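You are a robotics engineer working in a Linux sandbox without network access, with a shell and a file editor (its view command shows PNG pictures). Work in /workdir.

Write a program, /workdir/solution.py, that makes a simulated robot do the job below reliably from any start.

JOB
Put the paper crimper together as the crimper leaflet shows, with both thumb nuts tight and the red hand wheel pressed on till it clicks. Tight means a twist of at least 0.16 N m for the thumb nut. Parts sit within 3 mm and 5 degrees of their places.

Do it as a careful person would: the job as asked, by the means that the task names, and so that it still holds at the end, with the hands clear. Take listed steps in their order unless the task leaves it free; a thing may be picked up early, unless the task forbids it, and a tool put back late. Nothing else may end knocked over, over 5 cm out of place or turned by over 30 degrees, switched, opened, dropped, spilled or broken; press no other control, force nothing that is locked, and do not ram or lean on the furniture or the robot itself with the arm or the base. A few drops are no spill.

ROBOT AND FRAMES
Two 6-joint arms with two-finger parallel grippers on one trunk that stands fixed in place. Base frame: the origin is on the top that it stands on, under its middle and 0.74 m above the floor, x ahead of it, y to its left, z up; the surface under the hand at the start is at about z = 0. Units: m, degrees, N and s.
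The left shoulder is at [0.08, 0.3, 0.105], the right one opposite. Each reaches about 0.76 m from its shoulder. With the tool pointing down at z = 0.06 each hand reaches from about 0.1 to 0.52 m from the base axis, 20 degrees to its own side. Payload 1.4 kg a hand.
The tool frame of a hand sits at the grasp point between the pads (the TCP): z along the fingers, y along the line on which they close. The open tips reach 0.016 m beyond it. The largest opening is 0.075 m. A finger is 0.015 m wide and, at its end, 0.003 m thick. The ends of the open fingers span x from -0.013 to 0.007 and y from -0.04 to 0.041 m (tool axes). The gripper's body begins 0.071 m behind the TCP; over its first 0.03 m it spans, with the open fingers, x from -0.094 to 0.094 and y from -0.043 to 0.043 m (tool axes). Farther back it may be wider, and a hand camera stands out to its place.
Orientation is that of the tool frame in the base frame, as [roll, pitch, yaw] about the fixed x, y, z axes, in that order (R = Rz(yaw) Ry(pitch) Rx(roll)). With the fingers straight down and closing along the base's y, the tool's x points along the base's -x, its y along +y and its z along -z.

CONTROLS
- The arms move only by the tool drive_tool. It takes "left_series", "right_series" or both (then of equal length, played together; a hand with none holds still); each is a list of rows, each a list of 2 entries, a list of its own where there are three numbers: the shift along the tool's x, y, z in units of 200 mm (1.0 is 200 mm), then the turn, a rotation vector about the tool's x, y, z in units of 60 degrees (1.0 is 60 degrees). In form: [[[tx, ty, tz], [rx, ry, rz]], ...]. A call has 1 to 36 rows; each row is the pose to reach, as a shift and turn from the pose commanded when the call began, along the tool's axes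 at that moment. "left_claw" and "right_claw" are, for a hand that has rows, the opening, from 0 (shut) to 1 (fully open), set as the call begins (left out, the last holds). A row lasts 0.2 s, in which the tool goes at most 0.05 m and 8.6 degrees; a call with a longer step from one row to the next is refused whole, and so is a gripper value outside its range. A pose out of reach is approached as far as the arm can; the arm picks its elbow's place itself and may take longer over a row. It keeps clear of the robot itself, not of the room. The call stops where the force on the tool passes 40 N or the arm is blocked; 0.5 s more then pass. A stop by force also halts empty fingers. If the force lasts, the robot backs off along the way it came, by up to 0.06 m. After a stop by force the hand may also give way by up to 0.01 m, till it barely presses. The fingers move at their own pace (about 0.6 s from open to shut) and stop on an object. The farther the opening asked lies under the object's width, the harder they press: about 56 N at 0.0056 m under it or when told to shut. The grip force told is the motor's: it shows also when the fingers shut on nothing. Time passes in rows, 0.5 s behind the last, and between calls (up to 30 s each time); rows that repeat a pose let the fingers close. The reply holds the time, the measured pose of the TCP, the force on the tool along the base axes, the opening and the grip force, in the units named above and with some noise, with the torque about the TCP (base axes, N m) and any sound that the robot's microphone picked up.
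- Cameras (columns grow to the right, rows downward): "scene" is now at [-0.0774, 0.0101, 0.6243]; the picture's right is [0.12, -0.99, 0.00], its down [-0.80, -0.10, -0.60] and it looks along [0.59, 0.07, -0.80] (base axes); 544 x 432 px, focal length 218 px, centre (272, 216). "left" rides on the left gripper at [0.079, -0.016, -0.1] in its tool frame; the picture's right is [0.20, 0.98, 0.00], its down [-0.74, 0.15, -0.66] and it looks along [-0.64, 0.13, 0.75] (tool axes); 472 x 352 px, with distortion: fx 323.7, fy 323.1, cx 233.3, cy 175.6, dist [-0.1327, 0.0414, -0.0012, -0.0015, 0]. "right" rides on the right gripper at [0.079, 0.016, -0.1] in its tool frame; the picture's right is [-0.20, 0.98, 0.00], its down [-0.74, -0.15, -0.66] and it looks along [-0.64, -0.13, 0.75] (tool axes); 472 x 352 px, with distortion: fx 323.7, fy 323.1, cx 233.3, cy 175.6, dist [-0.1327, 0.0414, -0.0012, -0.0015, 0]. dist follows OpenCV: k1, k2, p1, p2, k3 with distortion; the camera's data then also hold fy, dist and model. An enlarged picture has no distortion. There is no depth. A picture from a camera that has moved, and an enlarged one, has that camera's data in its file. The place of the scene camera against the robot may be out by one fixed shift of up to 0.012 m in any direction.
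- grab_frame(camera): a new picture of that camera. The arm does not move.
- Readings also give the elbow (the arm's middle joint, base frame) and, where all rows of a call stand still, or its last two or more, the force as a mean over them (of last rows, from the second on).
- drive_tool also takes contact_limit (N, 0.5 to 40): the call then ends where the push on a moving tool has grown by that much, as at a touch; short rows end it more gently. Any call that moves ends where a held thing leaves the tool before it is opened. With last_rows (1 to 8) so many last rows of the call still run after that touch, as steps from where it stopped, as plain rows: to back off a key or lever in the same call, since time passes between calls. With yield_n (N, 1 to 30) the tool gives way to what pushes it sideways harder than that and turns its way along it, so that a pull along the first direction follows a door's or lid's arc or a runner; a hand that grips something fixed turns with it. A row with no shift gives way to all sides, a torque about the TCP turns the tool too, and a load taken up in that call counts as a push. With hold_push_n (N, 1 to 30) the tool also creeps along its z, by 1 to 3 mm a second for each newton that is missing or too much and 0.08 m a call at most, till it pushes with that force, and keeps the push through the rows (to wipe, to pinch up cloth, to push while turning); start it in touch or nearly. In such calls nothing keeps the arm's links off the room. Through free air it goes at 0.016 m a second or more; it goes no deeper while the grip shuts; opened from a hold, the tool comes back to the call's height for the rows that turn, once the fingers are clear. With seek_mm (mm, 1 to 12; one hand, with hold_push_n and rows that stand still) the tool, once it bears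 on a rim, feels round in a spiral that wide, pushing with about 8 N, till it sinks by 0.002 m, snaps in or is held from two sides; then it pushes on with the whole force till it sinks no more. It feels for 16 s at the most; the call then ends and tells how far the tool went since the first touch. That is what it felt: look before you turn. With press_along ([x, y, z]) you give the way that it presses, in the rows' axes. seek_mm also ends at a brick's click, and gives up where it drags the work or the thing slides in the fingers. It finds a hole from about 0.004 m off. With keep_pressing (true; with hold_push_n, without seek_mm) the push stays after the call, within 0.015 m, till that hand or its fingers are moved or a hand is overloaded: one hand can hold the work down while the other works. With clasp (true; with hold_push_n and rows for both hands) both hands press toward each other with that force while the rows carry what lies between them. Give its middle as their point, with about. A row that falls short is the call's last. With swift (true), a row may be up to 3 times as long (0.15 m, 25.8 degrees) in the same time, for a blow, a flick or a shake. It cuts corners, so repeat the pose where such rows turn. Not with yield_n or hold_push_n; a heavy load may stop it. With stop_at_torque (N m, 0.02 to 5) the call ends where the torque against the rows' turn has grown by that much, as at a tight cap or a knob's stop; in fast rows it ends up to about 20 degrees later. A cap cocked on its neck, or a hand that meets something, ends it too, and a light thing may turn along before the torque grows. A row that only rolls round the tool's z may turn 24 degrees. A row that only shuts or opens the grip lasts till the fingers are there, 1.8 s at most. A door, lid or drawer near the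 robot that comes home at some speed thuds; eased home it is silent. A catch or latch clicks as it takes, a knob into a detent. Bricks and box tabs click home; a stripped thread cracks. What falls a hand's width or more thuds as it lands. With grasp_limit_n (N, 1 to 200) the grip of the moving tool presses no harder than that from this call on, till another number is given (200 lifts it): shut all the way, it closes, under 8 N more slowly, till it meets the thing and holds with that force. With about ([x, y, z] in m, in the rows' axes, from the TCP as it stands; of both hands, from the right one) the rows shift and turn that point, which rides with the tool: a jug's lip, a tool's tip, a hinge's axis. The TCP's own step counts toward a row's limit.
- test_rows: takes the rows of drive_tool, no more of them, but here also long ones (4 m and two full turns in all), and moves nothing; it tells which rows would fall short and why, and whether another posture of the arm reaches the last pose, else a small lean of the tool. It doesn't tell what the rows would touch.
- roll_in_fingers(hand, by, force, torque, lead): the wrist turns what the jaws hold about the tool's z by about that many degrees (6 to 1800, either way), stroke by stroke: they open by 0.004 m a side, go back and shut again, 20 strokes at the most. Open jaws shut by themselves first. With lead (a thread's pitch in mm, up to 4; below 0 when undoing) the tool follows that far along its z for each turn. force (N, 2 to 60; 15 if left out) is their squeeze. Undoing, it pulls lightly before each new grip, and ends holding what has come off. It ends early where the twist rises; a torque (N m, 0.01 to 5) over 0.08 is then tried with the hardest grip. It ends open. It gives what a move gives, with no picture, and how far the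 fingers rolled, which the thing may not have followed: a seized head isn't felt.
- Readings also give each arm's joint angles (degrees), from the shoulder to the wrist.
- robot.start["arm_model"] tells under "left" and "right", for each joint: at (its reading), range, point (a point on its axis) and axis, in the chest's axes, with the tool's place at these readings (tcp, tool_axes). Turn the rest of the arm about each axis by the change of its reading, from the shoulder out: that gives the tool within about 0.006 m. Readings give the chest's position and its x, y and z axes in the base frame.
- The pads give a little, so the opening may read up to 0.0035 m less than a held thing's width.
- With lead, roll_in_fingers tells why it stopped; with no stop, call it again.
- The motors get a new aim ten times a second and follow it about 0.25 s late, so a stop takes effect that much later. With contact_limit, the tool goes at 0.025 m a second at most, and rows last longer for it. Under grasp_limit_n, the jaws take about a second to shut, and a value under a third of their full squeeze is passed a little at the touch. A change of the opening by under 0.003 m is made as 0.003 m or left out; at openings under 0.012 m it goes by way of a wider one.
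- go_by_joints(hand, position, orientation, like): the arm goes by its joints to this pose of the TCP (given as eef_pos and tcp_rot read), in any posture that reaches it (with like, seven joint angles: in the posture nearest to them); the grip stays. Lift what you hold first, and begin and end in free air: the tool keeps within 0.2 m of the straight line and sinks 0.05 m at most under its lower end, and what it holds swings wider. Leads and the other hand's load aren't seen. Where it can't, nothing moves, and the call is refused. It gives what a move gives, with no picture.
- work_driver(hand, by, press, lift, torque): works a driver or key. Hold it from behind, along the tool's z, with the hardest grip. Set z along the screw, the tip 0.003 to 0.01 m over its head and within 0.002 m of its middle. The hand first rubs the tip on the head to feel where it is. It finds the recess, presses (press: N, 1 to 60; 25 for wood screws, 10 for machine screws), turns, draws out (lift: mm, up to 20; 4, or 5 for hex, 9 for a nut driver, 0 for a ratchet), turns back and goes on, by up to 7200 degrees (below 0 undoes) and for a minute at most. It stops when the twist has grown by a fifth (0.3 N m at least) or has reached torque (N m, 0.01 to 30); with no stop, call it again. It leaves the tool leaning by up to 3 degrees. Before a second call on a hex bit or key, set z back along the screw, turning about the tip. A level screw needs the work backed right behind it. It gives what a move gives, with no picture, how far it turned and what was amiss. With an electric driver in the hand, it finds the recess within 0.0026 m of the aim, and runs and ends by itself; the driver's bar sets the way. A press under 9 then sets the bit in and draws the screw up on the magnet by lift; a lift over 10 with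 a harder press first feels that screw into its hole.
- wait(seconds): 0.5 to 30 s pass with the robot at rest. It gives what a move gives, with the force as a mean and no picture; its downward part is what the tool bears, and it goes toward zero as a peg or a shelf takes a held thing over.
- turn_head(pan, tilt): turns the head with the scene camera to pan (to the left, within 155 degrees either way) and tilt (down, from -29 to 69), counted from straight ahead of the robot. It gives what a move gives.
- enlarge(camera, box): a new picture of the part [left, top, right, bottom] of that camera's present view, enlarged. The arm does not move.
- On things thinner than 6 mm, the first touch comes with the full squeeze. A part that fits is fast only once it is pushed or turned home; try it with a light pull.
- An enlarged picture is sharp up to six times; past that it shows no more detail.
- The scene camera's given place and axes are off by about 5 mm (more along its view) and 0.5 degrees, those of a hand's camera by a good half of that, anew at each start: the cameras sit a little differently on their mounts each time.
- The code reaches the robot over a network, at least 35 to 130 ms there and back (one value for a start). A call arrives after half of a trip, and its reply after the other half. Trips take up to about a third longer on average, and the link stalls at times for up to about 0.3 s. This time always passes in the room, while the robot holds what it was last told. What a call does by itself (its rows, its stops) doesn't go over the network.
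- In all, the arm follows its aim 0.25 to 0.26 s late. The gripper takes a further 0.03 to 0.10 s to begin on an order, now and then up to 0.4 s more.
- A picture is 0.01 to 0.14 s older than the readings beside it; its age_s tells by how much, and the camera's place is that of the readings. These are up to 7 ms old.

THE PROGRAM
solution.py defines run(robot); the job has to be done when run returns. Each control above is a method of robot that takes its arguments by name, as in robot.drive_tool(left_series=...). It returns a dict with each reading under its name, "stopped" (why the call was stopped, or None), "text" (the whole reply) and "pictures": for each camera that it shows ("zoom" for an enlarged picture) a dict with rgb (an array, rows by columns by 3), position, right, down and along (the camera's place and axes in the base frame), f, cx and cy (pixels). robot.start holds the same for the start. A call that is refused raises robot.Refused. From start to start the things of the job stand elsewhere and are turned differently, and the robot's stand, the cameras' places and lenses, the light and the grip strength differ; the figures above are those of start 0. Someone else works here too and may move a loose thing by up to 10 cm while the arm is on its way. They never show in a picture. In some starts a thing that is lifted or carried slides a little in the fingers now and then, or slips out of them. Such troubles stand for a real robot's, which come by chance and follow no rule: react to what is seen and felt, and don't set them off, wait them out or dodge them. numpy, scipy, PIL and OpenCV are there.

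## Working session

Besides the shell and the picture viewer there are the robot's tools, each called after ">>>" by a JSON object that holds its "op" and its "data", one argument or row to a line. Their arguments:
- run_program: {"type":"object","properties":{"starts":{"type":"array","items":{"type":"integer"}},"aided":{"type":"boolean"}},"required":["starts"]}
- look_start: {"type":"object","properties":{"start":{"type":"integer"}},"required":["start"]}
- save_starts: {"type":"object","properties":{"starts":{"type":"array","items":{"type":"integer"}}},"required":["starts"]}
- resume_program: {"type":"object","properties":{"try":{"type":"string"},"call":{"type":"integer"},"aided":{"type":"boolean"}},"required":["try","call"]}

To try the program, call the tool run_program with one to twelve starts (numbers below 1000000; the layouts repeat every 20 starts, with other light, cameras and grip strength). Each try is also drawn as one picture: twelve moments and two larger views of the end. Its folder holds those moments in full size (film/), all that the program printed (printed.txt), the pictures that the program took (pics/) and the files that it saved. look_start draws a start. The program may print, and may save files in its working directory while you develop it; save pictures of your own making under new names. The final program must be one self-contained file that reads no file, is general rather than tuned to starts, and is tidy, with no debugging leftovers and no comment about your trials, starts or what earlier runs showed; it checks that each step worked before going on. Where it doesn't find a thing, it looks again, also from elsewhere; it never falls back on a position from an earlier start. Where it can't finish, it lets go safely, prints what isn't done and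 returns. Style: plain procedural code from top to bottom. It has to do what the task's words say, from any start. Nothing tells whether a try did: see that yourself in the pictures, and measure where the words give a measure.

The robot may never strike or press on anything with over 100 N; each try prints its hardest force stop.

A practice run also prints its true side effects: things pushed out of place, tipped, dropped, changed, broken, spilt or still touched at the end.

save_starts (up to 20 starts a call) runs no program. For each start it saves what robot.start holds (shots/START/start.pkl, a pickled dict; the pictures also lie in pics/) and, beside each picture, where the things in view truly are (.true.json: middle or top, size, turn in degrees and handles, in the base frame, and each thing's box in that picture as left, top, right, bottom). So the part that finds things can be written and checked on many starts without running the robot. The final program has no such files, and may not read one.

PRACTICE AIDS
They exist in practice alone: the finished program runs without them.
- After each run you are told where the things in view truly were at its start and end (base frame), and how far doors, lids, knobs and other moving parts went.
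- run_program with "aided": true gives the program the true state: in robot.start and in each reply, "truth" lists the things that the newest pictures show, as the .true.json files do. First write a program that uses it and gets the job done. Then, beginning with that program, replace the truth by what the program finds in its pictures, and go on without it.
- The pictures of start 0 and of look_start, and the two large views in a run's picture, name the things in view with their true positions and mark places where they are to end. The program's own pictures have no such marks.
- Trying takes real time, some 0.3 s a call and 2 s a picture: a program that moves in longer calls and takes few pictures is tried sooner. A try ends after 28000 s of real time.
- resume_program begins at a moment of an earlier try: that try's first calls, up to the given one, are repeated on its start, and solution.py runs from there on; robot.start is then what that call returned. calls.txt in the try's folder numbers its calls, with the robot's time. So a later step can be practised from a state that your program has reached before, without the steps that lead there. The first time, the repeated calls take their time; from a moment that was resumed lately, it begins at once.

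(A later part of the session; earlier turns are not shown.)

```bash
cd /workdir && cat src/30_see.py src/40_kin.py
```

```text
# ---------------------------------------------------------------- pictures and fitting shapes to them

CONTRAST = np.array([[0.58, 0.58, 0.58], [1.4, -1.4, 0], [0.8, 0.8, -1.6]], np.float32)


def ramp(x, low, high):
    return np.clip((x - low) / (high - low), 0, 1)


def camera_pose(picture):
    u, _, v = np.linalg.svd(np.c_[picture["right"], picture["down"], picture["along"]])
    return pose(picture["position"], u @ v)


def make_view(picture, node, mat_colour, robot=()):
    """A picture made ready for fitting; robot lists the robot's own shapes that may stand in its way."""
    rgb = cv2.GaussianBlur(picture["rgb"].astype(np.float32), (0, 0), 0.8)
    logs = np.log(rgb + 6)
    chroma = np.dstack([logs[..., 0] - logs[..., 1], logs[..., 2] - logs[..., 1], logs.mean(2)])
    view = Record(rgb=rgb, chroma=chroma, frame=node, f=picture["f"], size=np.array(rgb.shape[1::-1]), robot=list(robot),
                  centre=np.array([picture["cx"], picture["cy"]], float))
    sort_colours(view, mat_colour)
    return view


def sort_colours(view, mat_colour):
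    """Maps of how much each pixel looks like each material, judged against the cutting mat's colour."""
    red, blue, light = np.moveaxis(view.chroma - np.float32(mat_colour), 2, 0)
    warm, teal = ramp(red, 0.07, 0.14), ramp(-red, 0.1, 0.24)
    brass = warm * ramp(-blue - 0.6 * red, 0.1, 0.24)
    crimson = ramp(red + 0.5 * blue, 0.5, 0.68)
    dark = np.maximum(warm * ramp(-light, 0.15, 0.5), 0.5 * (1 - teal) * ramp(-light, 0.7, 1)) * (1 - brass) * (1 - crimson)
    pale = warm * ramp(blue - 0.3 * red, -0.22, -0.14) * ramp(light, -0.5, -0.2) * (1 - crimson)
    view.tints = [teal, (1 - warm) * (1 - teal), warm, pale, brass, crimson, dark]


def pixels(view, points):
    """Where points, given in the camera's frame, appear."""
    return view.centre + view.f * points[..., :2] / np.maximum(points[..., 2:], 1e-3)


def project(view, points):
    return pixels(view, carry(inverse(world(view.frame)), points))


def in_view(view, uv, margin=0):
    return ((uv > margin) & (uv < view.size - margin)).all(-1)


def sample(image, uv, smooth=cv2.INTER_LINEAR):
    uv = (uv - 0.5).astype(np.float32)
    return cv2.remap(image, uv[..., 0], uv[..., 1], smooth, borderMode=cv2.BORDER_REPLICATE)


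def outline(view, thing, others):
    """The thing's visible edge points: in space, in the picture, their outward normals, and which are on its rim."""
    form, node = thing
    camera = world(view.frame)
    T = inverse(camera) @ world(node)
    p = carry(T, form.edges[:, :3])
    along, n1, n2, out = (form.edges[:, k:k + 3] @ T[:3, :3].T for k in (3, 6, 9, 12))
    front1, front2, bend = (n1 * p).sum(1) < 0, (n2 * p).sum(1) < 0, (n1 * n2).sum(1)
    uv = pixels(view, p)
    keep = np.where((bend < 0.9) | (bend > 0.9999), front1 | front2, front1 != front2)
    keep &= (p[:, 2] > 0.02) & in_view(view, uv, 4) & (np.abs((unit(p) * along).sum(1)) < 0.97)
    p, along, out, uv, rim = p[keep], along[keep], out[keep], uv[keep], (front1 != front2)[keep]
    across = unit(np.cross(p, along))
    across *= np.where((across * out).sum(1) < 0, -1, 1)[:, None]
    step = across * p[:, 2:] * 3 / view.f
    eye, others = camera[:3, 3], [other for other in others + view.robot if other[0] is not form or other[1] is not node]
    covered = hidden(carry(camera, np.vstack([p - step, p + step]) * 0.985), eye, others).reshape(2, -1).any(0)
    keep = ~covered & ~hidden(carry(camera, p), eye, [thing])
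    rim &= ~hidden(carry(camera, 3 * (p + step)), eye, [thing])
    return Record(view=view, thing=thing, points=p[keep], uv=uv[keep], normal=unit(across[keep, :2]), rim=rim[keep])


def picture_motion(line, nodes):
    """How the outline's points move in the picture as each frame steps along and about its own axes."""
    view, p = line.view, line.points
    to_camera = inverse(world(view.frame))
    rates = np.zeros((len(p), 3, 6 * len(nodes)))
    for k, node in enumerate(nodes):
        sign = rides_on(line.thing[1], node) - rides_on(view.frame, node)
        T = to_camera @ world(node)
        for i in range(3):
            rates[:, :, 6 * k + i] = sign * T[:3, i]
            rates[:, :, 6 * k + 3 + i] = sign * np.cross(T[:3, i], p - T[:3, 3])
    depth = p[:, 2, None, None]
    return view.f * (rates[:, :2] - p[:, :2, None] / depth * rates[:, 2:]) / depth


def edge_peaks(line, reach):
    """Along each normal, the places of colour steps and how well each suits the thing."""
    s = np.arange(-reach - 3, reach + 3.01, 0.5)
    across = line.uv[:, None] + s[None, :, None] * line.normal[:, None]
    sideways = 1.3 * line.normal[:, None, ::-1] * [1, -1]
    colour = sum(sample(line.view.rgb, across + k * sideways, cv2.INTER_CUBIC) for k in (-1, 0, 1)) / 3
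    tint = np.maximum(sample(line.view.tints[line.thing[0].tint], across), line.thing[0].sheen)
    step = np.linalg.norm((colour[:, 6:-4] - colour[:, 4:-6]) @ CONTRAST.T, axis=2)
    a, b, c = step[:, :-2], step[:, 1:-1], step[:, 2:]
    places = s[6:-6] + 0.5 * np.clip(0.5 * (a - c) / np.minimum(a - 2 * b + c, -1e-6), -1, 1)
    strength = np.minimum(b / (colour[:, 6:-6].mean(2) + 25) / 0.12, 1)
    inside, outside = np.maximum(tint[:, :-12], tint[:, 2:-10]), np.minimum(tint[:, 12:], tint[:, 10:-2])
    worth = ((b >= a) & (b > c)) * strength * inside * (1 - 0.6 * outside * line.rim[:, None])
    best = np.argsort(-worth * (1 - 0.3 * np.abs(places) / reach), axis=1)[:, :4]
    return np.take_along_axis(places, best, 1), np.take_along_axis(worth, best, 1)


def spread(shift, tilt):
    """Standard deviations of a frame along (mm) and about (degrees) its own axes."""
    return np.r_[np.broadcast_to(shift, 3) * MM, np.broadcast_to(tilt, 3) * DEG]


def sliding(shift, yaw):
    """The spread of a thing that stays flat on the table."""
    return spread((shift, shift, 0.01), (0.01, 0.01, yaw))


def rough_fit(views, things, others, free):
    """Random search for the poses of the free frames at which the outlines lie on their materials' borders."""
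    nodes, scale = [node for node, _ in free], np.concatenate([sd for _, sd in free])
    random = np.random.default_rng(0)
    mean, cover = np.zeros(len(scale)), np.eye(len(scale))
    lines = [outline(view, thing, others) for view in views for thing in things]
    probes = []
    for line in lines:
        k = np.flatnonzero(line.rim)
        k = k[::len(k) // 150 + 1]
        if len(k):
            probes.append((line, k, picture_motion(line, nodes)[k] * scale))
    for count in (4000, 1500, 1000, 700, 500, 500) if probes else ():
        tries = random.multivariate_normal(mean, cover, count)
        score = -0.3 * (tries ** 2).sum(1)
        for line, k, rates in probes:
            uv = line.uv[k] + np.einsum("nij,tj->tni", rates, tries)
            width = np.clip(0.4 * uv.std(0).mean(), 2.5, 0.004 * line.view.f / line.points[:, 2].mean() + 2)
            tint = cv2.GaussianBlur(line.view.tints[line.thing[0].tint], (0, 0), width / 2)
            contrast = sample(tint, uv - width * line.normal[k]) - sample(tint, uv + width * line.normal[k])
            score += (contrast * in_view(line.view, uv)).sum(1)
        order = np.argsort(-score)[:60]
        weights = 0.93 ** np.arange(60)
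        mean, cover = weights @ tries[order] / weights.sum(), 1.3 * np.cov(tries[order].T, aweights=weights) + 0.1 * cover
    for node, step in zip(nodes, (mean * scale).reshape(-1, 6)):
        node.pose = own_step(node.pose, step)


def fit(views, things, others, free, rough=False, rounds=(9, 5, 3), coarse=None):
    """Corrects the free frames, given as (frame, spread), till the things' edges lie on those in the views.

    The first round uses the coarse views alone, if any are named. Returns the covariance that is left.
    """
    nodes, stiffness = [node for node, _ in free], 1 / np.concatenate([sd for _, sd in free]) ** 2
    before, normal = [node.pose for node in nodes], np.diag(stiffness)
    if rough:
        rough_fit(views, things, others, free)
    for reach in rounds:
        used = coarse if coarse and reach == rounds[0] else views
        lines = [outline(view, thing, others) for view in used for thing in things]
        lines = [line for line in lines if len(line.uv)]
        if not lines:
            break
        places, worth = (np.vstack(x) for x in zip(*(edge_peaks(line, reach) for line in lines)))
        rates = np.vstack([np.einsum("ni,nij->nj", line.normal, picture_motion(line, nodes)) for line in lines])
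        noise = np.concatenate([0.8 + 0.4 * MM * line.view.f / line.points[:, 2] for line in lines])
        moved = np.concatenate([own_gap(T, node.pose) for T, node in zip(before, nodes)])
        step = np.zeros(len(moved))
        for width in np.geomspace(reach / 2, max(reach / 6, 0.8), 7):
            likely = worth * np.exp(-0.5 * ((places - (rates @ step)[:, None]) / width) ** 2)
            total = likely.sum(1) + 1e-9
            weight = total / (total + 0.3) / noise ** 2
            target = (likely * places).sum(1) / total
            normal = rates.T @ (rates * weight[:, None]) + np.diag(stiffness)
            step = np.linalg.solve(normal, rates.T @ (weight * target) - stiffness * moved)
        for node, part in zip(nodes, step.reshape(-1, 6)):
            node.pose = own_step(node.pose, part)
    return np.linalg.inv(normal)


def support(views, things, others):
    """The share of the things' edges that the views bear out, and the number of edge points in sight."""
    found = []
    for line in (outline(view, thing, others) for view in views for thing in things):
        if len(line.uv):
            slack = 1.2 + 0.5 * MM * line.view.f / line.points[:, 2:]
            places, worth = edge_peaks(line, 5)
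            found += list(np.minimum((worth * (np.abs(places) < slack)).max(1) / 0.35, 1))
    return (np.mean(found) if found else 0.0), len(found)


# ---------------------------------------------------------------- the arms' kinematics (angles in radians)

JOINTS = [0, 1, 3, 4, 5, 6]


def chain_of(start, name):
    model, chest = start["arm_model"][name], pose(start["chest position"], np.transpose(start["chest axes"]))
    at, limits, points, axes = (np.array(model[key], float)[JOINTS] for key in ("at", "range", "point", "axis"))
    u, _, v = np.linalg.svd(np.transpose(model["tool_axes"]))
    points, axes = carry(chest, points), unit(axes @ chest[:3, :3].T)
    wrist = points[5] + axes[5] * (axes[5] @ (points[4] - points[5]))
    return Record(at=at * DEG, limits=limits * DEG, points=points, axes=axes, wrist=wrist, tool=chest @ pose(model["tcp"], u @ v))


def forward(chain, q):
    """The tool's pose and the joints' axes and points at these joint angles."""
    T, axes, points = np.eye(4), [], []
    for axis, point, by in zip(chain.axes, chain.points, q - chain.at):
        axes.append(T[:3, :3] @ axis)
        points.append(carry(T, point))
        R = spin(axis * by)
        T = T @ pose(point - R @ point, R)
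    return T @ chain.tool, np.array(axes), np.array(points)


def tool_rates(chain, q):
    """Shift and turn of the tool for a unit turn of each joint."""
    T, axes, points = forward(chain, q)
    return np.vstack([np.cross(axes, T[:3, 3] - points).T, axes.T])


def swing(axis, a, b):
    return np.arctan2(np.linalg.det([axis, a, b]), a @ b - (a @ axis) * (b @ axis))


def joints_for(chain, T):
    """Joint angles that bring the tool to this pose, elbow up, or None where it is too far."""
    (a1, level, _, _, a5, a6), (p1, p2, p3, p4, _, _) = chain.axes, chain.points
    move = T @ inverse(chain.tool)
    q1 = swing(a1, chain.wrist - p1, carry(move, chain.wrist) - p1)
    back = spin(-q1 * a1)
    move = pose(p1 - back @ p1, back) @ move
    R = move[:3, :3]
    pitch = swing(level, np.cross(level, a6), np.cross(level, R @ a6))
    q5 = swing(a5, a6, spin(-pitch * level) @ R @ a6)
    q6 = swing(a6, a5, spin(-q5 * a5) @ spin(-pitch * level) @ R @ a5)
    reach = carry(move, chain.wrist) - spin(pitch * level) @ (chain.wrist - p4) - p2
    upper, fore = p3 - p2, p4 - p3
    bend = (reach @ reach - upper @ upper - fore @ fore) / (2 * np.linalg.norm(upper) * np.linalg.norm(fore))
    if abs(bend) > 1:
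        return None
    q3 = np.arccos(bend) - swing(level, upper, fore)
    q2 = swing(level, upper + spin(q3 * level) @ fore, reach)
    middle = chain.limits.mean(1)
    return (chain.at + [q1, q2, q3, pitch - q2 - q3, q5, q6] - middle + np.pi) % (2 * np.pi) - np.pi + middle


def leeway(chain, q):
    """Degrees to the nearest joint limit."""
    return -90 if q is None else min((q - chain.limits[:, 0]).min(), (chain.limits[:, 1] - q).min()) / DEG
```

```bash
cd /workdir && cat src/50_arm.py src/55_look.py src/60_find.py
```

```text
# ---------------------------------------------------------------- where a hand truly is

FULL_OPENING = 75 * MM
PLAY = np.array([0.16, 0, 0, 0, 0.11, 0.08]) * DEG
FRICTION = np.array([0.62, 1.15, 0.9, 0.9, 0.85, 0.77]) * DEG
JERK = np.array([0.15, 0.25, 0.2, 0.15, 0.15, 0.15]) * DEG
WANDER = np.array([0.12, 0.1, 0.1, 0.15, 0.12, 0.15]) * DEG


def read_pose(reading, name):
    return pose(reading[name + "_eef_pos"], Rotation.from_euler("xyz", reading[name + "_tcp_rot"], degrees=True).as_matrix())


def make_arm(start, name):
    """The errors are those of the joints' zeros, of the arm's foot, of the tool and of the joints' passing give."""
    chain, T = chain_of(start, name), read_pose(start, name)
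    tool, q = frame(T), joints_for(chain, T)
    doubt = np.r_[np.array([0.5, 0.5, 0.6, 4, 1.5, 2]) * DEG, spread(15, 0.7), spread(2, 0.4), WANDER]
    arm = Record(name=name, side=1 if name == "left" else -1, chain=chain, tool=tool, q=q, command=T, play=np.zeros(6),
                 lead=np.array([-FRICTION, FRICTION]), errors=np.zeros(24), doubt=np.diag(doubt ** 2), opening=FULL_OPENING,
                 camera=frame(inverse(T) @ camera_pose(start["pictures"][name]), tool), held=None, touching=False,
                 jaws=[frame(pose(s * FULL_OPENING / 2 * Y), tool) for s in SIDES])
    arm.things = list(zip(FINGERS + KNUCKLES, arm.jaws * 2)) + [(PALMS[arm.side], tool), (LENS, arm.camera)]
    return arm


def hand_at(arm, T, opening):
    jaws = [frame(T @ pose(s * opening / 2 * Y)) for s in SIDES]
    return list(zip(FINGERS + KNUCKLES, jaws * 2)) + [(PALMS[arm.side], frame(T)), (LENS, frame(T @ arm.camera.pose))]


def links(arm):
    """Rough shapes of the upper arm and the forearm."""
    _, axes, points = forward(arm.chain, arm.q)
    ways = [unit(points[j + 1] - points[j]) for j in (1, 2)]
    return [(LINK, frame(pose(points[j], np.c_[axes[j], np.cross(way, axes[j]), way]))) for j, way in zip((1, 2), ways)]


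def foot_error(arm):
    return own_step(pose(arm.chain.points[0]), arm.errors[6:12]) @ pose(-arm.chain.points[0])


def joint_error(arm):
    return arm.errors[:6] + arm.errors[18:] + arm.play


def true_pose(arm, q):
    return own_step(foot_error(arm) @ forward(arm.chain, q + joint_error(arm))[0], arm.errors[12:18])


def readings_for(arm, T):
    """The joint readings at which the tool truly has this pose."""
    q = joints_for(arm.chain, inverse(foot_error(arm)) @ T @ inverse(own_step(np.eye(4), arm.errors[12:18])))
    return None if q is None else q - joint_error(arm)


def learn_pose(arm, cover):
    """Kalman step on the arm's errors from the tool's pose as pictures have just corrected it, with its covariance."""
    seen, before = arm.tool.pose, arm.errors
    axes = np.kron(np.eye(2), seen[:3, :3])
    arm.doubt[18:, 18:] += arm.touching * np.diag(4 * WANDER) ** 2
    noise = 3 * axes @ cover[:6, :6] @ axes.T + np.diag(spread(0.08, 0.04) ** 2)
    for _ in range(3):
        T = true_pose(arm, arm.q)
        joints, foot = tool_rates(arm.chain, arm.q + joint_error(arm)), np.eye(6)
        foot[:3, 3:] = np.cross(np.eye(3), T[:3, 3] - arm.chain.points[0]).T
        rates = np.hstack([joints, foot, np.kron(np.eye(2), T[:3, :3]), joints])
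        gain = arm.doubt @ rates.T @ np.linalg.inv(rates @ arm.doubt @ rates.T + noise)
        arm.errors = before + gain @ (gap(T, seen) + rates @ (arm.errors - before))
    arm.doubt = arm.doubt - gain @ rates @ arm.doubt


def take_reading(arm, reading):
    q = joints_for(arm.chain, read_pose(reading, arm.name))
    kept = np.r_[np.ones(18), np.exp(-np.abs(q - arm.q) / (2 * DEG))]
    arm.errors = arm.errors * kept
    arm.doubt = arm.doubt * np.outer(kept, kept) + np.diag(np.r_[np.full(18, 1e-9), WANDER ** 2 * (1.1 - kept[18:] ** 2)])
    arm.play = np.clip(arm.play - (q - arm.q), -PLAY, PLAY)
    arm.q, arm.opening, arm.reading = q, reading[arm.name + "_grip_width"], read_pose(reading, arm.name)
    arm.tool.pose = true_pose(arm, q)
    for s, jaw in zip(SIDES, arm.jaws):
        jaw.pose = pose(s * arm.opening / 2 * Y)


# ---------------------------------------------------------------- moving against the joints' friction

def call(cell, control, **arguments):
    reply = getattr(cell.robot, control)(**arguments)
    if "left_eef_pos" in reply:
        for arm in cell.arms:
            take_reading(arm, reply)
    return reply


def drive(cell, arm, aims, **options):
    """Sends the commanded poses as rows and keeps track of the command; returns the last reply."""
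    for first in range(0, len(aims), 36):
        steps = [own_gap(arm.command, T) for T in aims[first:first + 36]]
        rows = [[list(step[:3] / 0.2), list(step[3:] / DEG / 60)] for step in steps]
        reply = call(cell, "drive_tool", **{arm.name + "_series": rows}, **options)
        arm.command = arm.reading if reply["stopped"] else aims[first:first + 36][-1]
        if reply["stopped"]:
            break
    return reply


def follow(cell, arm, path, **options):
    """Leads the joints through these readings, each ahead by its friction, and ends with their springs slack."""
    start, q, lead, aims = arm.q, arm.q, arm.lead.mean(0), []
    way = np.zeros(6)
    for target in path:
        way = np.where(np.abs(target - q) > 0.02 * DEG, np.sign(target - q), way)
        q, lead = target, arm.lead.mean(0) + way * (arm.lead[1] - arm.lead[0]) / 2
        aims.append(q + lead)
    aims += [q + lead] * 3 + [q + arm.lead.mean(0)]
    poses = [arm.command]
    for aim in aims:
        step = gap(poses[-1], forward(arm.chain, aim)[0])
        count = int(max(np.linalg.norm(step[:3]) / 0.045, np.linalg.norm(step[3:]) / (8 * DEG))) + 1
        poses += [stepped(poses[-1], step * (k + 1) / count) for k in range(count)]
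    reply = drive(cell, arm, poses[1:], **options)
    if not (arm.touching or reply["stopped"]):
        short = np.clip(q - arm.q, -0.6 * DEG, 0.6 * DEG) * (way != 0)
        arm.lead += short * np.where(np.outer([-1, 1], way) > 0, 0.6, 0.25)
        arm.lead = np.clip(arm.lead, np.array([-FRICTION, FRICTION]) - DEG, np.array([-FRICTION, FRICTION]) + DEG)
    return reply


def between(arm, q0, q1, pace):
    """Readings from q0 to q1 that start and end softly, at about pace metres a row."""
    length = max(np.abs(q1 - q0).max() * 0.22, np.linalg.norm(gap(true_pose(arm, q0), true_pose(arm, q1))[:3]))
    count = int(1.4 * length / pace) + 1
    return [q0 + (q1 - q0) * (0.5 - 0.5 * np.cos(np.pi * (k + 1) / count)) for k in range(count)]


def slide(cell, arm, T, pace=0.008, **options):
    """Moves the tool in a straight line."""
    start = true_pose(arm, arm.q)
    step = gap(start, T)
    count = int(max(np.linalg.norm(step[:3]), 0.15 * np.linalg.norm(step[3:])) / pace) + 1
    path = [readings_for(arm, stepped(start, step * (k + 1) / count)) for k in range(count)]
    return follow(cell, arm, [within_limits(arm, q) for q in path if q is not None] or [arm.q], **options)


def within_limits(arm, q):
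    return np.clip(q, arm.chain.limits[:, 0] + 2 * DEG, arm.chain.limits[:, 1] - 2 * DEG)


def key_rates(arm, key):
    """How a frame that rides on the tool moves, along its own axes, for a unit turn of each joint."""
    T, rates = true_pose(arm, arm.q), tool_rates(arm.chain, arm.q + joint_error(arm))
    rates[:3] += np.cross(rates[3:].T, T[:3, :3] @ key[:3, 3]).T
    return np.kron(np.eye(2), (T @ key)[:3, :3].T) @ rates


def nudge(cell, arm, key, miss, tolerance):
    """Takes out a small miss with as few joints as will do, since each joint that moves jerks a little."""
    rates, miss, choices = key_rates(arm, key) / tolerance[:, None], miss / tolerance, []
    for bits in range(1, 64):
        used = (bits >> np.arange(6)) % 2 == 1
        A = rates * used
        by = np.linalg.solve(A.T @ A + np.eye(6) / (4 * DEG) ** 2, A.T @ miss)
        choices.append((((miss - A @ by) ** 2).sum() + 0.5 * ((A * JERK) ** 2).sum(), bits, by))
    follow(cell, arm, [within_limits(arm, arm.q + min(choices)[2])])


def settle(cell, arm, key, goal, tolerance, tries=6):
    """Nudges till, going by the joints' readings, the key frame is at the goal."""
    for _ in range(tries):
        miss = own_gap(true_pose(arm, arm.q) @ key, goal)
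        if (np.abs(miss) < tolerance).all():
            break
        nudge(cell, arm, key, miss, tolerance)


def claw(arm, opening):
    return {arm.name + "_claw": float(np.clip(opening / FULL_OPENING, 0, 1))}


def set_opening(cell, arm, opening):
    drive(cell, arm, [arm.command] * 3, **claw(arm, opening))


# ---------------------------------------------------------------- looking

def mat_colour_in(view, guess):
    """The cutting mat's colour: the cluster of pixels next to the guess, or the guess if too little mat shows."""
    colours, found = view.chroma[::3, ::3].reshape(-1, 3), np.array(guess)
    for _ in range(4):
        near = (np.abs(colours - found) < [0.07, 0.12, 0.6]).all(1)
        if near.mean() < 0.04:
            return np.array(guess)
        found = np.median(colours[near], axis=0)
    return found if (np.abs(found - guess) < [0.1, 0.13, 1]).all() else np.array(guess)


def photo(cell, arm=None, points=None):
    """A view from a hand's camera, or else the scene camera, enlarged so far as still to show the points."""
    name, node = (arm.name, arm.camera) if arm else ("scene", cell.eye)
    lens = cell.lenses[name]
    middle, half = lens.size / 2, lens.size / 2
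    if points is not None:
        uv = pixels(lens, carry(inverse(world(node)), points))
        half = lens.size / 2 * np.clip(((uv.max(0) - uv.min(0)) / lens.size).max(), 1 / 6, 1)
        middle = np.clip((uv.max(0) + uv.min(0)) / 2, half, lens.size - half)
    corners = [int(round(v)) for v in np.r_[middle - half, middle + half]]
    picture = call(cell, "enlarge", camera=name, box=corners)["pictures"]["zoom"]
    robot = [thing for other in cell.arms for thing in (other.things[:-1] if other is arm else other.things + links(other))]
    view = make_view(picture, node, cell.mat_colour, robot)
    lens.mat_colour = mat_colour_in(view, lens.mat_colour)
    sort_colours(view, lens.mat_colour)
    return view


def around(point, radius):
    return np.asarray(point) + radius * np.vstack([np.eye(3), -np.eye(3)])


def find_board(cell, picture):
    """Finds the board in the scene camera's picture and corrects that camera's pose by it."""
    view = make_view(picture, cell.eye, (0, 0, 0))
    grid = np.stack(np.meshgrid(np.arange(0.05, 0.65, 0.004), np.arange(-0.6, 0.6, 0.004), MAT_TOP * MM, indexing="ij"), -1)[:, :, 0]
    colours = sample(view.chroma, project(view, grid))
    greenish = colours[(colours[..., 0] < 0.02) & (colours[..., 0] > -0.3) & (colours[..., 2] > 3.8)]
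    cell.mat_colour = np.median(greenish, axis=0)
    sort_colours(view, cell.mat_colour)
    green, best = 1 - 2 * sample(view.tints[WARM], project(view, grid)), (-np.inf,)
    for yaw in range(-24, 25, 3):
        local = np.stack(np.meshgrid(*[np.arange(-80, 81) * 4 * MM] * 2, 0, indexing="ij"), -1)[:, :, 0] @ turn(Z, yaw)
        outside = np.maximum(np.abs(local[..., 0] - 32 * MM) - 125 * MM, np.abs(local[..., 1]) - 274 * MM)
        score = cv2.filter2D(green, -1, np.float32(np.where(outside < 0, 1, 0) - 2 * ((outside > 0) & (outside < 0.02))))
        best = max(best, (score.max(), yaw, tuple(grid.reshape(-1, 3)[score.argmax()] * [1, 1, 0])))
    cell.board.pose = pose(best[2], turn(Z, best[1]))
    for lens in cell.lenses.values():
        lens.mat_colour = cell.mat_colour
    views = [photo(cell, None, carry(cell.board.pose, form.edges[:, :3] * 1.25)) for form in (MAT, STAND)]
    fit(views, cell.fixture[:2], cell.fixture, [(cell.board, sliding(8, 3))], rough=True)
    for size in (1, 0.3):
        fit(views, cell.fixture, cell.fixture, [(cell.eye, size * spread(8, 0.6))])
    cell.stand.pose, cell.stand.parent = cell.board.pose, None
    return support(views, cell.fixture[:1], cell.fixture)[0] > 0.5


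def surroundings(cell):
    return cell.fixture + [part.thing for part in cell.parts if part.known]


def learn_mount(cell, arm):
    """Corrects the hand camera's place on its mount by the open fingers."""
    views = [photo(cell, arm), photo(cell, arm, box(-25, 8, -48, 48, -12, 18) @ arm.tool.pose[:3, :3].T + arm.tool.pose[:3, 3])]
    for view in views:
        view.tints[DARK] = ramp(np.percentile(view.chroma[..., 2], 75) - view.chroma[..., 2], 0.2, 0.5)
    fit(views, arm.things[:2], [], [(arm.camera, spread(3, 0.3))], rough=True)
    return min(support(views, [thing], [])[0] for thing in arm.things[:2]) > 0.5


def locate_hand(cell, arm):
    """Finds the hand's true pose from the stand and the board, however far off the arm's readings are."""
    views, others = [photo(cell, arm)], surroundings(cell)
    fit(views, cell.fixture[:2], others, [(arm.tool, spread(10, 2.8))], rough=True)
    cover = fit(views, cell.fixture, others, [(arm.tool, spread(2.5, 0.7))])
    share, count = support(views, cell.fixture[:1], others)
    if share > 0.6 and count > 60:
        learn_pose(arm, cover)
    arm.tool.pose = true_pose(arm, arm.q)
    return share > 0.6 and count > 60


def make_cell(robot):
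    start, board = robot.start, frame(np.eye(4))
    stand = frame(np.eye(4), board)
    lenses = {name: Record(f=p["f"], centre=np.array([p["cx"], p["cy"]]), size=np.array(p["rgb"].shape[1::-1]))
              for name, p in start["pictures"].items()}
    return Record(robot=robot, board=board, stand=stand, eye=frame(camera_pose(start["pictures"]["scene"])), lenses=lenses,
                  parts=make_parts(), arms=[make_arm(start, name) for name in ("left", "right")],
                  fixture=[(STAND, stand), (MAT, board), (STUDS, stand), (RAILS, board), (PEGS, board)],
                  room=[(RISERS, board), (CHOCKS, board), (BOARD, board), (TABLE, board), (LEAFLET, board),
                        (TRUNK, frame(np.eye(4)))])


# ---------------------------------------------------------------- finding the loose parts

def plane_grid(xs, ys, z):
    return np.stack(np.meshgrid(xs, ys, z, indexing="ij"), -1)[:, :, 0]


WORK_AREA = plane_grid(np.arange(-200, 168, 2.5), np.arange(-380, 381, 2.5), 20) * MM


def resting(cell, part, axes, place):
    """The part with these axes, lying at this place on the mat or the table."""
    x, y, _ = carry(inverse(cell.board.pose), place) / MM
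    floor = MAT_TOP * MM if -93 < x < 157 and abs(y) < 285 else 0
    return pose((place[0], place[1], floor - (part.form.corners @ axes[2]).min()), axes)


def likely_places(cell, view, part, others):
    """Places where the view shows a patch of the part's material that no known thing accounts for."""
    grid, eye = carry(cell.board.pose, WORK_AREA), world(view.frame)[:3, 3]
    uv = project(view, grid)
    beyond = eye + (grid - eye) * (eye[2] - 11 * MM) / (eye[2] - 20 * MM)
    tint = sample(view.tints[part.form.tint], uv) * in_view(view, uv)
    covered = np.zeros(tint.shape, np.uint8)
    covered[tint > 0.05] = hidden(beyond[tint > 0.05], eye, others + view.robot)
    tint *= 1 - cv2.dilate(covered, np.ones((3, 3)))
    width = 0.25 * np.sort(np.ptp(part.form.corners, axis=0))[1] / (2.5 * MM)
    patch = cv2.GaussianBlur(tint, (0, 0), width) - 0.7 * cv2.GaussianBlur(tint, (0, 0), 3 * width)
    places = []
    while patch.max() > 0.12 and len(places) < 12:
        places.append(grid.reshape(-1, 3)[patch.argmax()])
        patch[np.linalg.norm(grid - places[-1], axis=2) < max(0.02, 0.5 * part.radius)] = 0
    return places


def likely_poses(cell, view, part, place, rest):
    """Poses of that rest near the place, with how well the outline of each fits the part's material; best first."""
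    eye, found = world(view.frame)[:3, 3], []
    width = max(1.8 * MM * view.f / np.linalg.norm(place - eye), 1.5)
    tint = cv2.GaussianBlur(view.tints[part.form.tint], (0, 0), width / 2)
    reach = max(0.012, 0.45 * part.radius)
    shifts = plane_grid(*[np.arange(-reach, reach, 2 * MM)] * 2, 0).reshape(-1, 3)
    for yaw in np.arange(0, 1 if abs(rest[2] @ part.round_about) > 0.9 else 360, min(12, 0.4 / part.radius)):
        T = resting(cell, part, turn(Z, yaw) @ rest, place)
        T[:3, 3] = eye + (place - eye) * (T[2, 3] - eye[2]) / (place[2] - eye[2])
        line = outline(view, (part.form, frame(T)), [])
        k = np.flatnonzero(line.rim)
        k = k[::len(k) // 90 + 1]
        if len(k) > 10:
            uv = line.uv[k] + (project(view, T[:3, 3] + shifts) - project(view, T[:3, 3]))[:, None]
            score = (sample(tint, uv - width * line.normal[k]) - sample(tint, uv + width * line.normal[k])).mean(1)
            found.append((score.max(), shifted(T, shifts[score.argmax()])))
    return sorted(found, key=lambda item: -item[0])


def looseness(part, shift, tilt):
    """A part's spread; a turn about its own axis doesn't show, so it is left out."""
    return spread(shift, tilt * (1.0001 - part.round_about))


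def set_down(cell, part, eye):
    """Shifts the part a little along the line of sight, so that it just bears on what is under it."""
    way, things = unit(part.frame.pose[:3, 3] - eye), obstacles(cell, part)
    shifts = np.arange(-12, 8.1, 1) * MM
    costs = [(by / 5) ** 2 + distance([(part.form, frame(shifted(part.frame.pose, by * way)))], things) ** 2 for by in shifts]
    part.frame.pose = shifted(part.frame.pose, shifts[np.argmin(costs)] * way)


def best_pose(cell, view, part, place, others):
    """Fits the most likely distinct poses of each rest and leaves the part at the best one; returns its support."""
    best = (0, part.frame.pose)
    for k, rest in enumerate(part.rests):
        tried = []
        for _, T in likely_poses(cell, view, part, place, rest):
            if len(tried) < 3 and not any(np.abs(gap(T @ S, old)[3:]).max() < 20 * DEG for old in tried for S in part.twins):
                tried.append(T)
                level = frame(pose(T[:3, 3]))
                flat = (level, spread(4, (0.2, 0.2, 0.01 if abs(rest[2] @ part.round_about) > 0.9 else 7)))
                part.frame.pose, part.frame.parent = pose(axes=T[:3, :3]), level
                for free, doubt in ((flat, 0), ((part.frame, looseness(part, 3, 7)), 0.06)):
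                    fit([view], [part.thing], others, [free], rounds=(12, 8, 5, 3))
                    part.frame.pose, part.frame.parent = world(part.frame), None
                    share, count = support([view], [part.thing], others)
                    score = share * min(count / 30, 1) - 0.03 * (k > 0) - doubt
                    best = max(best, (score, part.frame.pose), key=lambda item: item[0])
    part.frame.pose = best[1]
    return best[0]


def search(cell, part, view, arm=None):
    """Looks for the part in a wide view, then in enlarged ones; sets whether it is known."""
    part.known = False
    others = surroundings(cell)
    places = [max((item for rest in part.rests for item in likely_poses(cell, view, part, place, rest)),
                  key=lambda item: item[0], default=(0, None)) for place in likely_places(cell, view, part, others)]
    for score, T in sorted(places, key=lambda item: -item[0])[:3]:
        if score > 0.15 and not part.known:
            close = photo(cell, arm, around(T[:3, 3], 1.4 * part.radius + 0.01))
            if best_pose(cell, close, part, T[:3, 3], others) > 0.65:
                set_down(cell, part, world(close.frame)[:3, 3])
                part.known = True


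def survey(cell):
    """Brings the loose parts' poses up to date with the scene camera."""
    wide = photo(cell, None, carry(cell.board.pose, WORK_AREA.reshape(-1, 3)))
    close = photo(cell, None, carry(cell.stand.pose, STAND.corners * 1.2))
    fit([wide, close], cell.fixture, surroundings(cell), [(cell.board, sliding(1, 0.3)), (cell.stand, sliding(2, 1.5))])
    loose = [part for part in cell.parts if not part.placed]
    for part in loose:
        if part.known:
            share, count = support([wide], [part.thing], surroundings(cell))
            part.known = share > 0.6 or count < 15
    for part in loose:
        if not part.known:
            search(cell, part, wide)
```

```bash
cd /workdir && cat src/65_plan.py src/70_handle.py
```

```text
# ---------------------------------------------------------------- planning grips

HOVER, GAP = 40 * MM, 4 * MM


def obstacles(cell, without=None):
    return cell.room + [thing for thing in surroundings(cell) if without is None or thing is not without.thing]


def hand_clearance(arm, T, opening, things):
    """The gap round the fingers, or round the bulky rest of the hand less a margin for its rough shape."""
    hand = hand_at(arm, T, opening)
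    return min(distance(hand[:2], things), distance(hand[2:], things) - 4 * MM)


def make_route(poses, pitches, fuss):
    """Poses that a part is to pass; fuss weighs the hand's pitch. The ways found to hold it there are remembered."""
    return Record(poses=poses, pitches=pitches, fuss=fuss, reached={}, cleared={})


def lift_route(T):
    return make_route([shifted(T, share * HOVER * Z) for share in (0, 0.35, 1)], (-52, 15, 65), 0.3)


def seat_of(cell, step, height=0.0):
    """The part's pose at this height before its seat."""
    return cell.stand.pose @ pose(step.seat - height * step.way) @ step.twin


def route_of(cell, step):
    """The part's way to its seat; a nut is also turned there, both ways."""
    poses = [seat_of(cell, step, height) for height in (0, step.entry / 2, step.entry + GAP, step.entry + 0.02)]
    turns = (25, -70) if step.name == "thumb nut" else ()
    return make_route(poses + [poses[0] @ pose(axes=turn(Z, by)) for by in turns], step.pitches, 1)


def hold_cost(arm, route, hold):
    """How awkward it is to follow the route with the tool at this pose on the part."""
    T, (least, best, most) = route.poses[0] @ hold, route.pitches
    pitch, slack = np.arctan2(-T[2, 0], -T[2, 2]) / DEG, 90
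    if abs(T[2, 1]) > 0.7 or not least - 1 < pitch < most + 1:
        return np.inf
    for P in route.poses:
        slack = min(slack, leeway(arm.chain, readings_for(arm, P @ hold)))
        if slack < 4:
            return np.inf
    return ((max(0, 15 - slack) / 6) ** 2 + (T[2, 1] / 0.25) ** 2 + route.fuss * ((pitch - best) / 18) ** 2
            + 4 * np.linalg.norm(T[:3, 3] - arm.chain.points[0]))


def reached(arm, part, grip, route):
    """The part's twins, cheapest first, with which the arm follows the route in this grip."""
    if (arm.name, id(grip)) not in route.reached:
        ways = [(hold_cost(arm, route, S @ grip.pose), S) for S in part.twins]
        route.reached[arm.name, id(grip)] = sorted([way for way in ways if way[0] < np.inf], key=lambda way: way[0])
    return route.reached[arm.name, id(grip)]


def cleared(arm, part, grip, route, things):
    """The first of those twins, with the widest opening, at which the hand touches nothing."""
    ways = (Record(cost=cost + extra, twin=S, opening=grip.width + spare)
            for cost, S in reached(arm, part, grip, route) for extra, spare in enumerate((0.016, 0.011, 0.007))
            if all(hand_clearance(arm, T @ S @ grip.pose, grip.width + spare, things) > 1.2 * MM for T in route.poses))
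    if (arm.name, id(grip)) not in route.cleared:
        route.cleared[arm.name, id(grip)] = next(ways, None)
    return route.cleared[arm.name, id(grip)]


def plan(cell, part, start, goal):
    """The best arm and grip to take the part on the start route and lay it down on the goal route, or None."""
    things, options, best = obstacles(cell, part), [], None
    routes = sorted([start, goal], key=lambda route: np.ptp(route.pitches))
    for arm in cell.arms:
        for grip in part.grips:
            if all(route.cleared.get((arm.name, id(grip)), True) and reached(arm, part, grip, route) for route in routes):
                options.append((grip.cost + sum(reached(arm, part, grip, route)[0][0] for route in routes), arm, grip))
    for least, arm, grip in sorted(options, key=lambda option: option[0]):
        if best and least >= best.cost:
            break
        take = cleared(arm, part, grip, start, things)
        put = take and cleared(arm, part, grip, goal, things)
        if put and (not best or grip.cost + take.cost + put.cost < best.cost):
            best = Record(cost=grip.cost + take.cost + put.cost, part=part, arm=arm, grip=grip, take=take, put=put,
                          start=start.poses[0], goal=goal.poses[0])
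    return best


def free_spots(cell, part):
    """Open places on the mat or the table that the scene camera sees, the handiest first."""
    things = obstacles(cell, part)
    disc = plane_grid(*[np.arange(-90, 91, 4) * MM] * 2, 13 * MM).reshape(-1, 3)
    disc = disc[np.linalg.norm(disc[:, :2], axis=1) < part.radius + 6 * MM]
    spots = []
    for place in carry(cell.board.pose, plane_grid(np.arange(-170, 131, 20), np.arange(-240, 241, 20), 0).reshape(-1, 3) * MM):
        points = place + disc
        on_mat = depth_outside(points * [1, 1, 0.2], [(BOARD, cell.board)]) < 0
        if on_mat.all() == on_mat.any() and depth_outside(points, things).min() > 0:
            if not hidden(points, cell.eye.pose[:3, 3], things).any():
                room = min(depth_outside(place + (disc - disc.mean(0)) * 2 + 0.03 * Z, things).min(), 0.01)
                spots.append((0.2 * (not on_mat.any()) + abs(place[1]) + abs(place[0] - 0.3) - 10 * room, place))
    chosen = []
    for _, place in sorted(spots, key=lambda spot: spot[0]):
        if all(np.linalg.norm(place - other) > 0.075 for other in chosen):
            chosen.append(place)
    return chosen[:12]


def stages_of(cell, part, count):
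    """Routes to lay the part down by: upright or so little tilted that it rights itself, and then on its side."""
    spots = free_spots(cell, part) if count else []
    upright = [np.eye(3)] + [turn(X, 11)] * (len(part.rests) > 1)
    return [[lift_route(resting(cell, part, turn(Z, yaw) @ rest, place)) for place in spots for rest in rests
             for yaw in range(0, 1 if abs(rest[2] @ part.round_about) > 0.99 else 360, 30)]
            for rests in (upright, part.rests[1:2])[:count]]


def first_move(cell, part, start, goal, stages):
    """The first move on the way to the goal by one of each list of stages, or None."""
    if not stages:
        return plan(cell, part, start, goal)
    found = []
    for rank, stage in enumerate(stages[-1]):
        way = plan(cell, part, start, stage)
        onward = way and first_move(cell, part, stage, goal, stages[:-1])
        if onward:
            way.cost += onward.cost + 0.02 * rank
            found.append(way)
        if len(found) >= 12 / len(stages) ** 3:
            break
    return min(found, key=lambda way: way.cost, default=None)


def choose(cell, step, parts):
    """The best move for one of these like parts: straight to the seat, or else to a handier pose on the table."""
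    starts = [lift_route(world(part.frame)) for part in parts]
    for count in range(3):
        ways = [first_move(cell, part, start, route_of(cell, step), stages_of(cell, part, count))
                for part, start in zip(parts, starts)]
        if any(ways):
            best = min(filter(None, ways), key=lambda way: way.cost)
            best.direct = count == 0
            return best
    return None


# ---------------------------------------------------------------- travelling

def way_clearance(cell, arm, path):
    """The gap round the hand and what it holds at each of the readings."""
    things = obstacles(cell, arm.held) + [thing for other in cell.arms if other is not arm for thing in other.things]
    for q in path:
        T = true_pose(arm, q)
        load = [(arm.held.form, frame(T @ arm.held.frame.pose))] if arm.held else []
        yield distance(hand_at(arm, T, arm.opening) + load, things)


def arch(arm, q0, q1, height, pace):
    """Readings from q0 to q1, with the shoulder raised on the way so far as to keep the tool at this height."""
    path, span = [], np.abs(q1 - q0).max() + 1e-9
    for q in between(arm, q0, q1, pace):
        place, share = true_pose(arm, q)[:3, 3], np.abs(q - q0).max() / span
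        rise = max(height - place[2], 0) * min(1, 4 * share, 4 * (1 - share))
        path.append(within_limits(arm, q - np.eye(6)[1] * rise / max(np.linalg.norm((place - arm.chain.points[0])[:2]), 0.2)))
    return path


def travel(cell, arm, goal, **options):
    """Takes the tool to the goal by the lowest way that keeps clear: up, across and down."""
    start, end = true_pose(arm, arm.q), readings_for(arm, goal)
    if end is None:
        return False
    ends = [arm.q, within_limits(arm, end)]
    needed, best = [min(room, 0.015) - 2 * MM for room in way_clearance(cell, arm, ends)], (-np.inf, None)
    for height in (0, 0.08, 0.11, 0.14, 0.17, 0.2, 0.24):
        legs = [[readings_for(arm, shifted(T, rise * Z)) for rise in np.arange(height - T[2, 3], 0, -0.015)[::-1]]
                for T in (start, goal)]
        up, down = ([q] + [within_limits(arm, p) for p in leg if p is not None] for q, leg in zip(ends, legs))
        fine, path = (up[1:] + arch(arm, up[-1], down[-1], height, pace) + down[-2::-1] for pace in (0.015, 0.032))
        places = np.array([true_pose(arm, q)[:3, 3] for q in fine])
        limit = np.minimum(0.015, np.min([n + 0.15 * np.linalg.norm(places - T[:3, 3], axis=1)
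                                          for n, T in zip(needed, (start, goal))], axis=0))
        worst = min(room - least for room, least in zip(way_clearance(cell, arm, fine), limit))
        best = max(best, (worst, path), key=lambda item: item[0])
        if worst >= 0:
            break
    return best[0] > -0.008 and not follow(cell, arm, best[1], **options)["stopped"]


def park(cell, arm):
    goal = pose((0.28, 0.42 * arm.side, 0.15), hand_axes(25 * arm.side, 15))
    if np.linalg.norm(gap(arm.tool.pose, goal)[:3]) > 0.03:
        travel(cell, arm, goal)


# ---------------------------------------------------------------- taking a part

def calibrate(cell, arm):
    """Learns the arm's errors by looks at the stand from well clear of it."""
    found = 0
    for x, y, z, heading in ((-30, 190, 150, 80), (-110, 100, 140, 35), (20, 180, 110, 100), (-70, 170, 170, 60)):
        goal = pose(np.array([x, y * arm.side, z]) * MM, hand_axes(-heading * arm.side, 22))
        if found < 3 and travel(cell, arm, cell.stand.pose @ goal):
            found += locate_hand(cell, arm)
    return found > 0


def squared(T):
    """A part's pose in the tool once the pads have centred it and turned it flat against them."""
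    axis = T[:3, np.abs(T[1, :3]).argmax()]
    return pose(T[:3, 3] * [1, 0, 1], spin(np.cross(axis * np.sign(axis[1]), Y)) @ T[:3, :3])


def play_of(arm, part, size):
    """How far a part may be from its supposed pose; between the pads it can hardly shift across or turn against them."""
    if arm.held is not part:
        return looseness(part, 1.5 * size, 2 * size)
    across = part.frame.pose[1, :3] ** 2
    return looseness(part, size * (1.5 - 1.1 * across), size * (0.5 + 2.5 * across))


def look(cell, arm, part, points):
    """Fits the hand and the part to pictures from the hand's and the scene camera; tells whether they bear it out."""
    views, others = [photo(cell, arm), photo(cell, arm, points), photo(cell, None, points)], surroundings(cell)
    held = arm.held is part
    nodes, before = (arm.tool, part.frame, cell.stand), (true_pose(arm, arm.q), part.frame.pose, cell.stand.pose)
    for size in (1, 2.5):
        arm.tool.pose, part.frame.pose, cell.stand.pose = before[0], squared(before[1]) if held else before[1], before[2]
        hand, own = (arm.tool, size * spread(2.5, 0.7)), (part.frame, play_of(arm, part, size))
        if size > 1:
            fit(views[:1], cell.fixture + [part.thing] * (not held), others, [hand], rough=True)
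            fit(views[::2], [part.thing], others, [own], rough=True)
        free, things = [hand, own, (cell.stand, sliding(0.3, 0.2))], cell.fixture + [part.thing]
        cover = fit(views, things, others, free, rounds=(14, 9, 5, 3), coarse=views[::2])
        (share, count), (fixed_share, fixed_count) = (support(views[:2], group, others) for group in ([part.thing], cell.fixture))
        if share > 0.65 and count > 30 and (fixed_share > 0.5 or fixed_count < 80):
            learn_pose(arm, cover)
            if not held:
                part.frame.pose = true_pose(arm, arm.q) @ inverse(arm.tool.pose) @ part.frame.pose
            arm.tool.pose = true_pose(arm, arm.q)
            return True
    for node, T in zip(nodes, before):
        node.pose = T
    return False


def look_at(cell, arm, part):
    return look(cell, arm, part, around(world(part.frame)[:3, 3], part.radius + 0.012))


def sight(cell, arm, part):
    """Looks at a lying part from close by; where it isn't as supposed, searches the hand's view for it."""
    if not look_at(cell, arm, part):
        locate_hand(cell, arm)
        search(cell, part, photo(cell, arm), arm)
        part.known = part.known and look_at(cell, arm, part)
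    return part.known


def is_near(part, T, shift, tilt):
    """Whether the part lies within so many mm and degrees of the pose; a turn about its own axis doesn't count."""
    miss = own_gap(T, world(part.frame))
    return np.linalg.norm(miss[:3]) < shift * MM and np.linalg.norm(miss[3:] * (1 - part.round_about)) < tilt * DEG


def holds(arm):
    return arm.held is not None and -5 * MM < arm.opening - arm.width < 3 * MM


def close_on(cell, way):
    """Shuts the fingers; the part then rides on the tool."""
    arm, part = way.arm, way.part
    set_opening(cell, arm, 0)
    arm.held, arm.width, arm.touching = part, way.grip.width, True
    part.frame.pose, part.frame.parent = squared(inverse(arm.tool.pose) @ part.frame.pose @ way.take.twin), arm.tool


def let_go(cell, arm, opening):
    if arm.held:
        arm.held.frame.pose, arm.held.frame.parent, arm.held = world(arm.held.frame), None, None
    set_opening(cell, arm, opening)


def withdraw(cell, arm, by):
    slide(cell, arm, shifted(arm.tool.pose, by))
    arm.touching = False


def take(cell, way):
    """Comes down on the part, looking at each stage, grips and lifts it; tells whether the hand holds it."""
    arm, part, hold = way.arm, way.part, way.take.twin @ way.grip.pose
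    if not travel(cell, arm, shifted(way.start @ hold, HOVER * Z), **claw(arm, way.take.opening)):
        return False
    for rise in (0.35 * HOVER, 0, None):
        if not (sight(cell, arm, part) and is_near(part, way.start, 9, 8)):
            return False
        if rise is not None and slide(cell, arm, shifted(part.frame.pose @ hold, rise * Z))["stopped"]:
            return False
    settle(cell, arm, np.eye(4), part.frame.pose @ hold, spread((1.5, 1.5, 1.2), 2.5), 3)
    close_on(cell, way)
    if not holds(arm):
        let_go(cell, arm, way.take.opening)
        part.known = False
    withdraw(cell, arm, HOVER * Z)
    return holds(arm)


def lay_down(cell, arm, T, opening):
    """Sets the held part down softly at this pose; tells whether it stayed in the hand till then."""
    part = arm.held
    if not travel(cell, arm, shifted(T, HOVER * Z) @ inverse(part.frame.pose)):
        return False
    for rise in (12 * MM, 4 * MM, -2.5 * MM):
        if arm.opening < 3 * MM:
            return False
        look_at(cell, arm, part)
        arm.touching = rise < 0
        slide(cell, arm, shifted(T, rise * Z) @ inverse(part.frame.pose), 0.004)
    let_go(cell, arm, opening)
    withdraw(cell, arm, HOVER * Z)
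    sight(cell, arm, part)
    return True


def put_back(cell, way):
    """Frees the hand: the part goes back to where it lay on the table, or else to a free spot."""
    arm, part = way.arm, way.part
    things = obstacles(cell, part)
    for route in [lift_route(way.start)] * int(way.start[2, 3] < 0.04) + stages_of(cell, part, 1)[0]:
        put = cleared(arm, part, way.grip, route, things)
        if put and (lay_down(cell, arm, route.poses[0] @ put.twin, put.opening) or arm.opening < 3 * MM):
            return


# ---------------------------------------------------------------- fitting a part

def key_of(step):
    return pose(step.key @ step.twin[:3, :3])


def miss_of(cell, step, part, height=0.0):
    return own_gap(world(part.frame) @ key_of(step), seat_of(cell, step, height) @ key_of(step))


def height_of(cell, step, part):
    return (seat_of(cell, step) - world(part.frame))[:3, 3] @ cell.stand.pose[:3, :3] @ step.way


def is_seated(cell, step, part):
    """Whether the part, as last seen, is well within 3 mm and 5 degrees of its seat."""
    return any(is_near(part, seat_of(cell, step) @ S, 2.6, 4) for S in part.twins)


def look_at_fit(cell, arm, step):
    mouth = (seat_of(cell, step, step.entry) @ key_of(step))[:3, 3]
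    return look(cell, arm, arm.held, np.vstack([carry(world(arm.held.frame), arm.held.form.corners), around(mouth, 0.025)]))


def align(cell, arm, step, height):
    """Looks and nudges till the held part is in line with its seat, at this height before it."""
    part, arm.touching = arm.held, height < step.entry
    for _ in range(3 if arm.touching else 8):
        if not (holds(arm) and look_at_fit(cell, arm, step)):
            return False
        miss = miss_of(cell, step, part, height)
        if (np.abs(miss) < step.tolerance).all():
            break
        if np.linalg.norm(miss[:3]) > 6 * MM:
            slide(cell, arm, seat_of(cell, step, height + 1.5 * MM) @ inverse(part.frame.pose))
        settle(cell, arm, part.frame.pose @ key_of(step), seat_of(cell, step, height) @ key_of(step), 0.75 * step.tolerance,
               2 if arm.touching else 6)
    return True


def push(cell, arm, step):
    """Leads the aligned part toward its seat in short moves, and stops where it makes no headway."""
    part, left, arm.touching = arm.held, np.inf, True
    first = np.r_[(GAP + 3 * MM) * step.way @ step.twin[:3, :3], 0, 0, 0]
    nudge(cell, arm, part.frame.pose @ key_of(step), first, step.tolerance * np.r_[1, 1, 1, 3, 3, 3])
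    while holds(arm):
        before, left = left, height_of(cell, step, part)
        if before - left < 2 * MM or left < -0.5 * MM:
            break
        slide(cell, arm, seat_of(cell, step, max(left - 0.01, -2.5 * MM)) @ inverse(part.frame.pose), 0.004)
```

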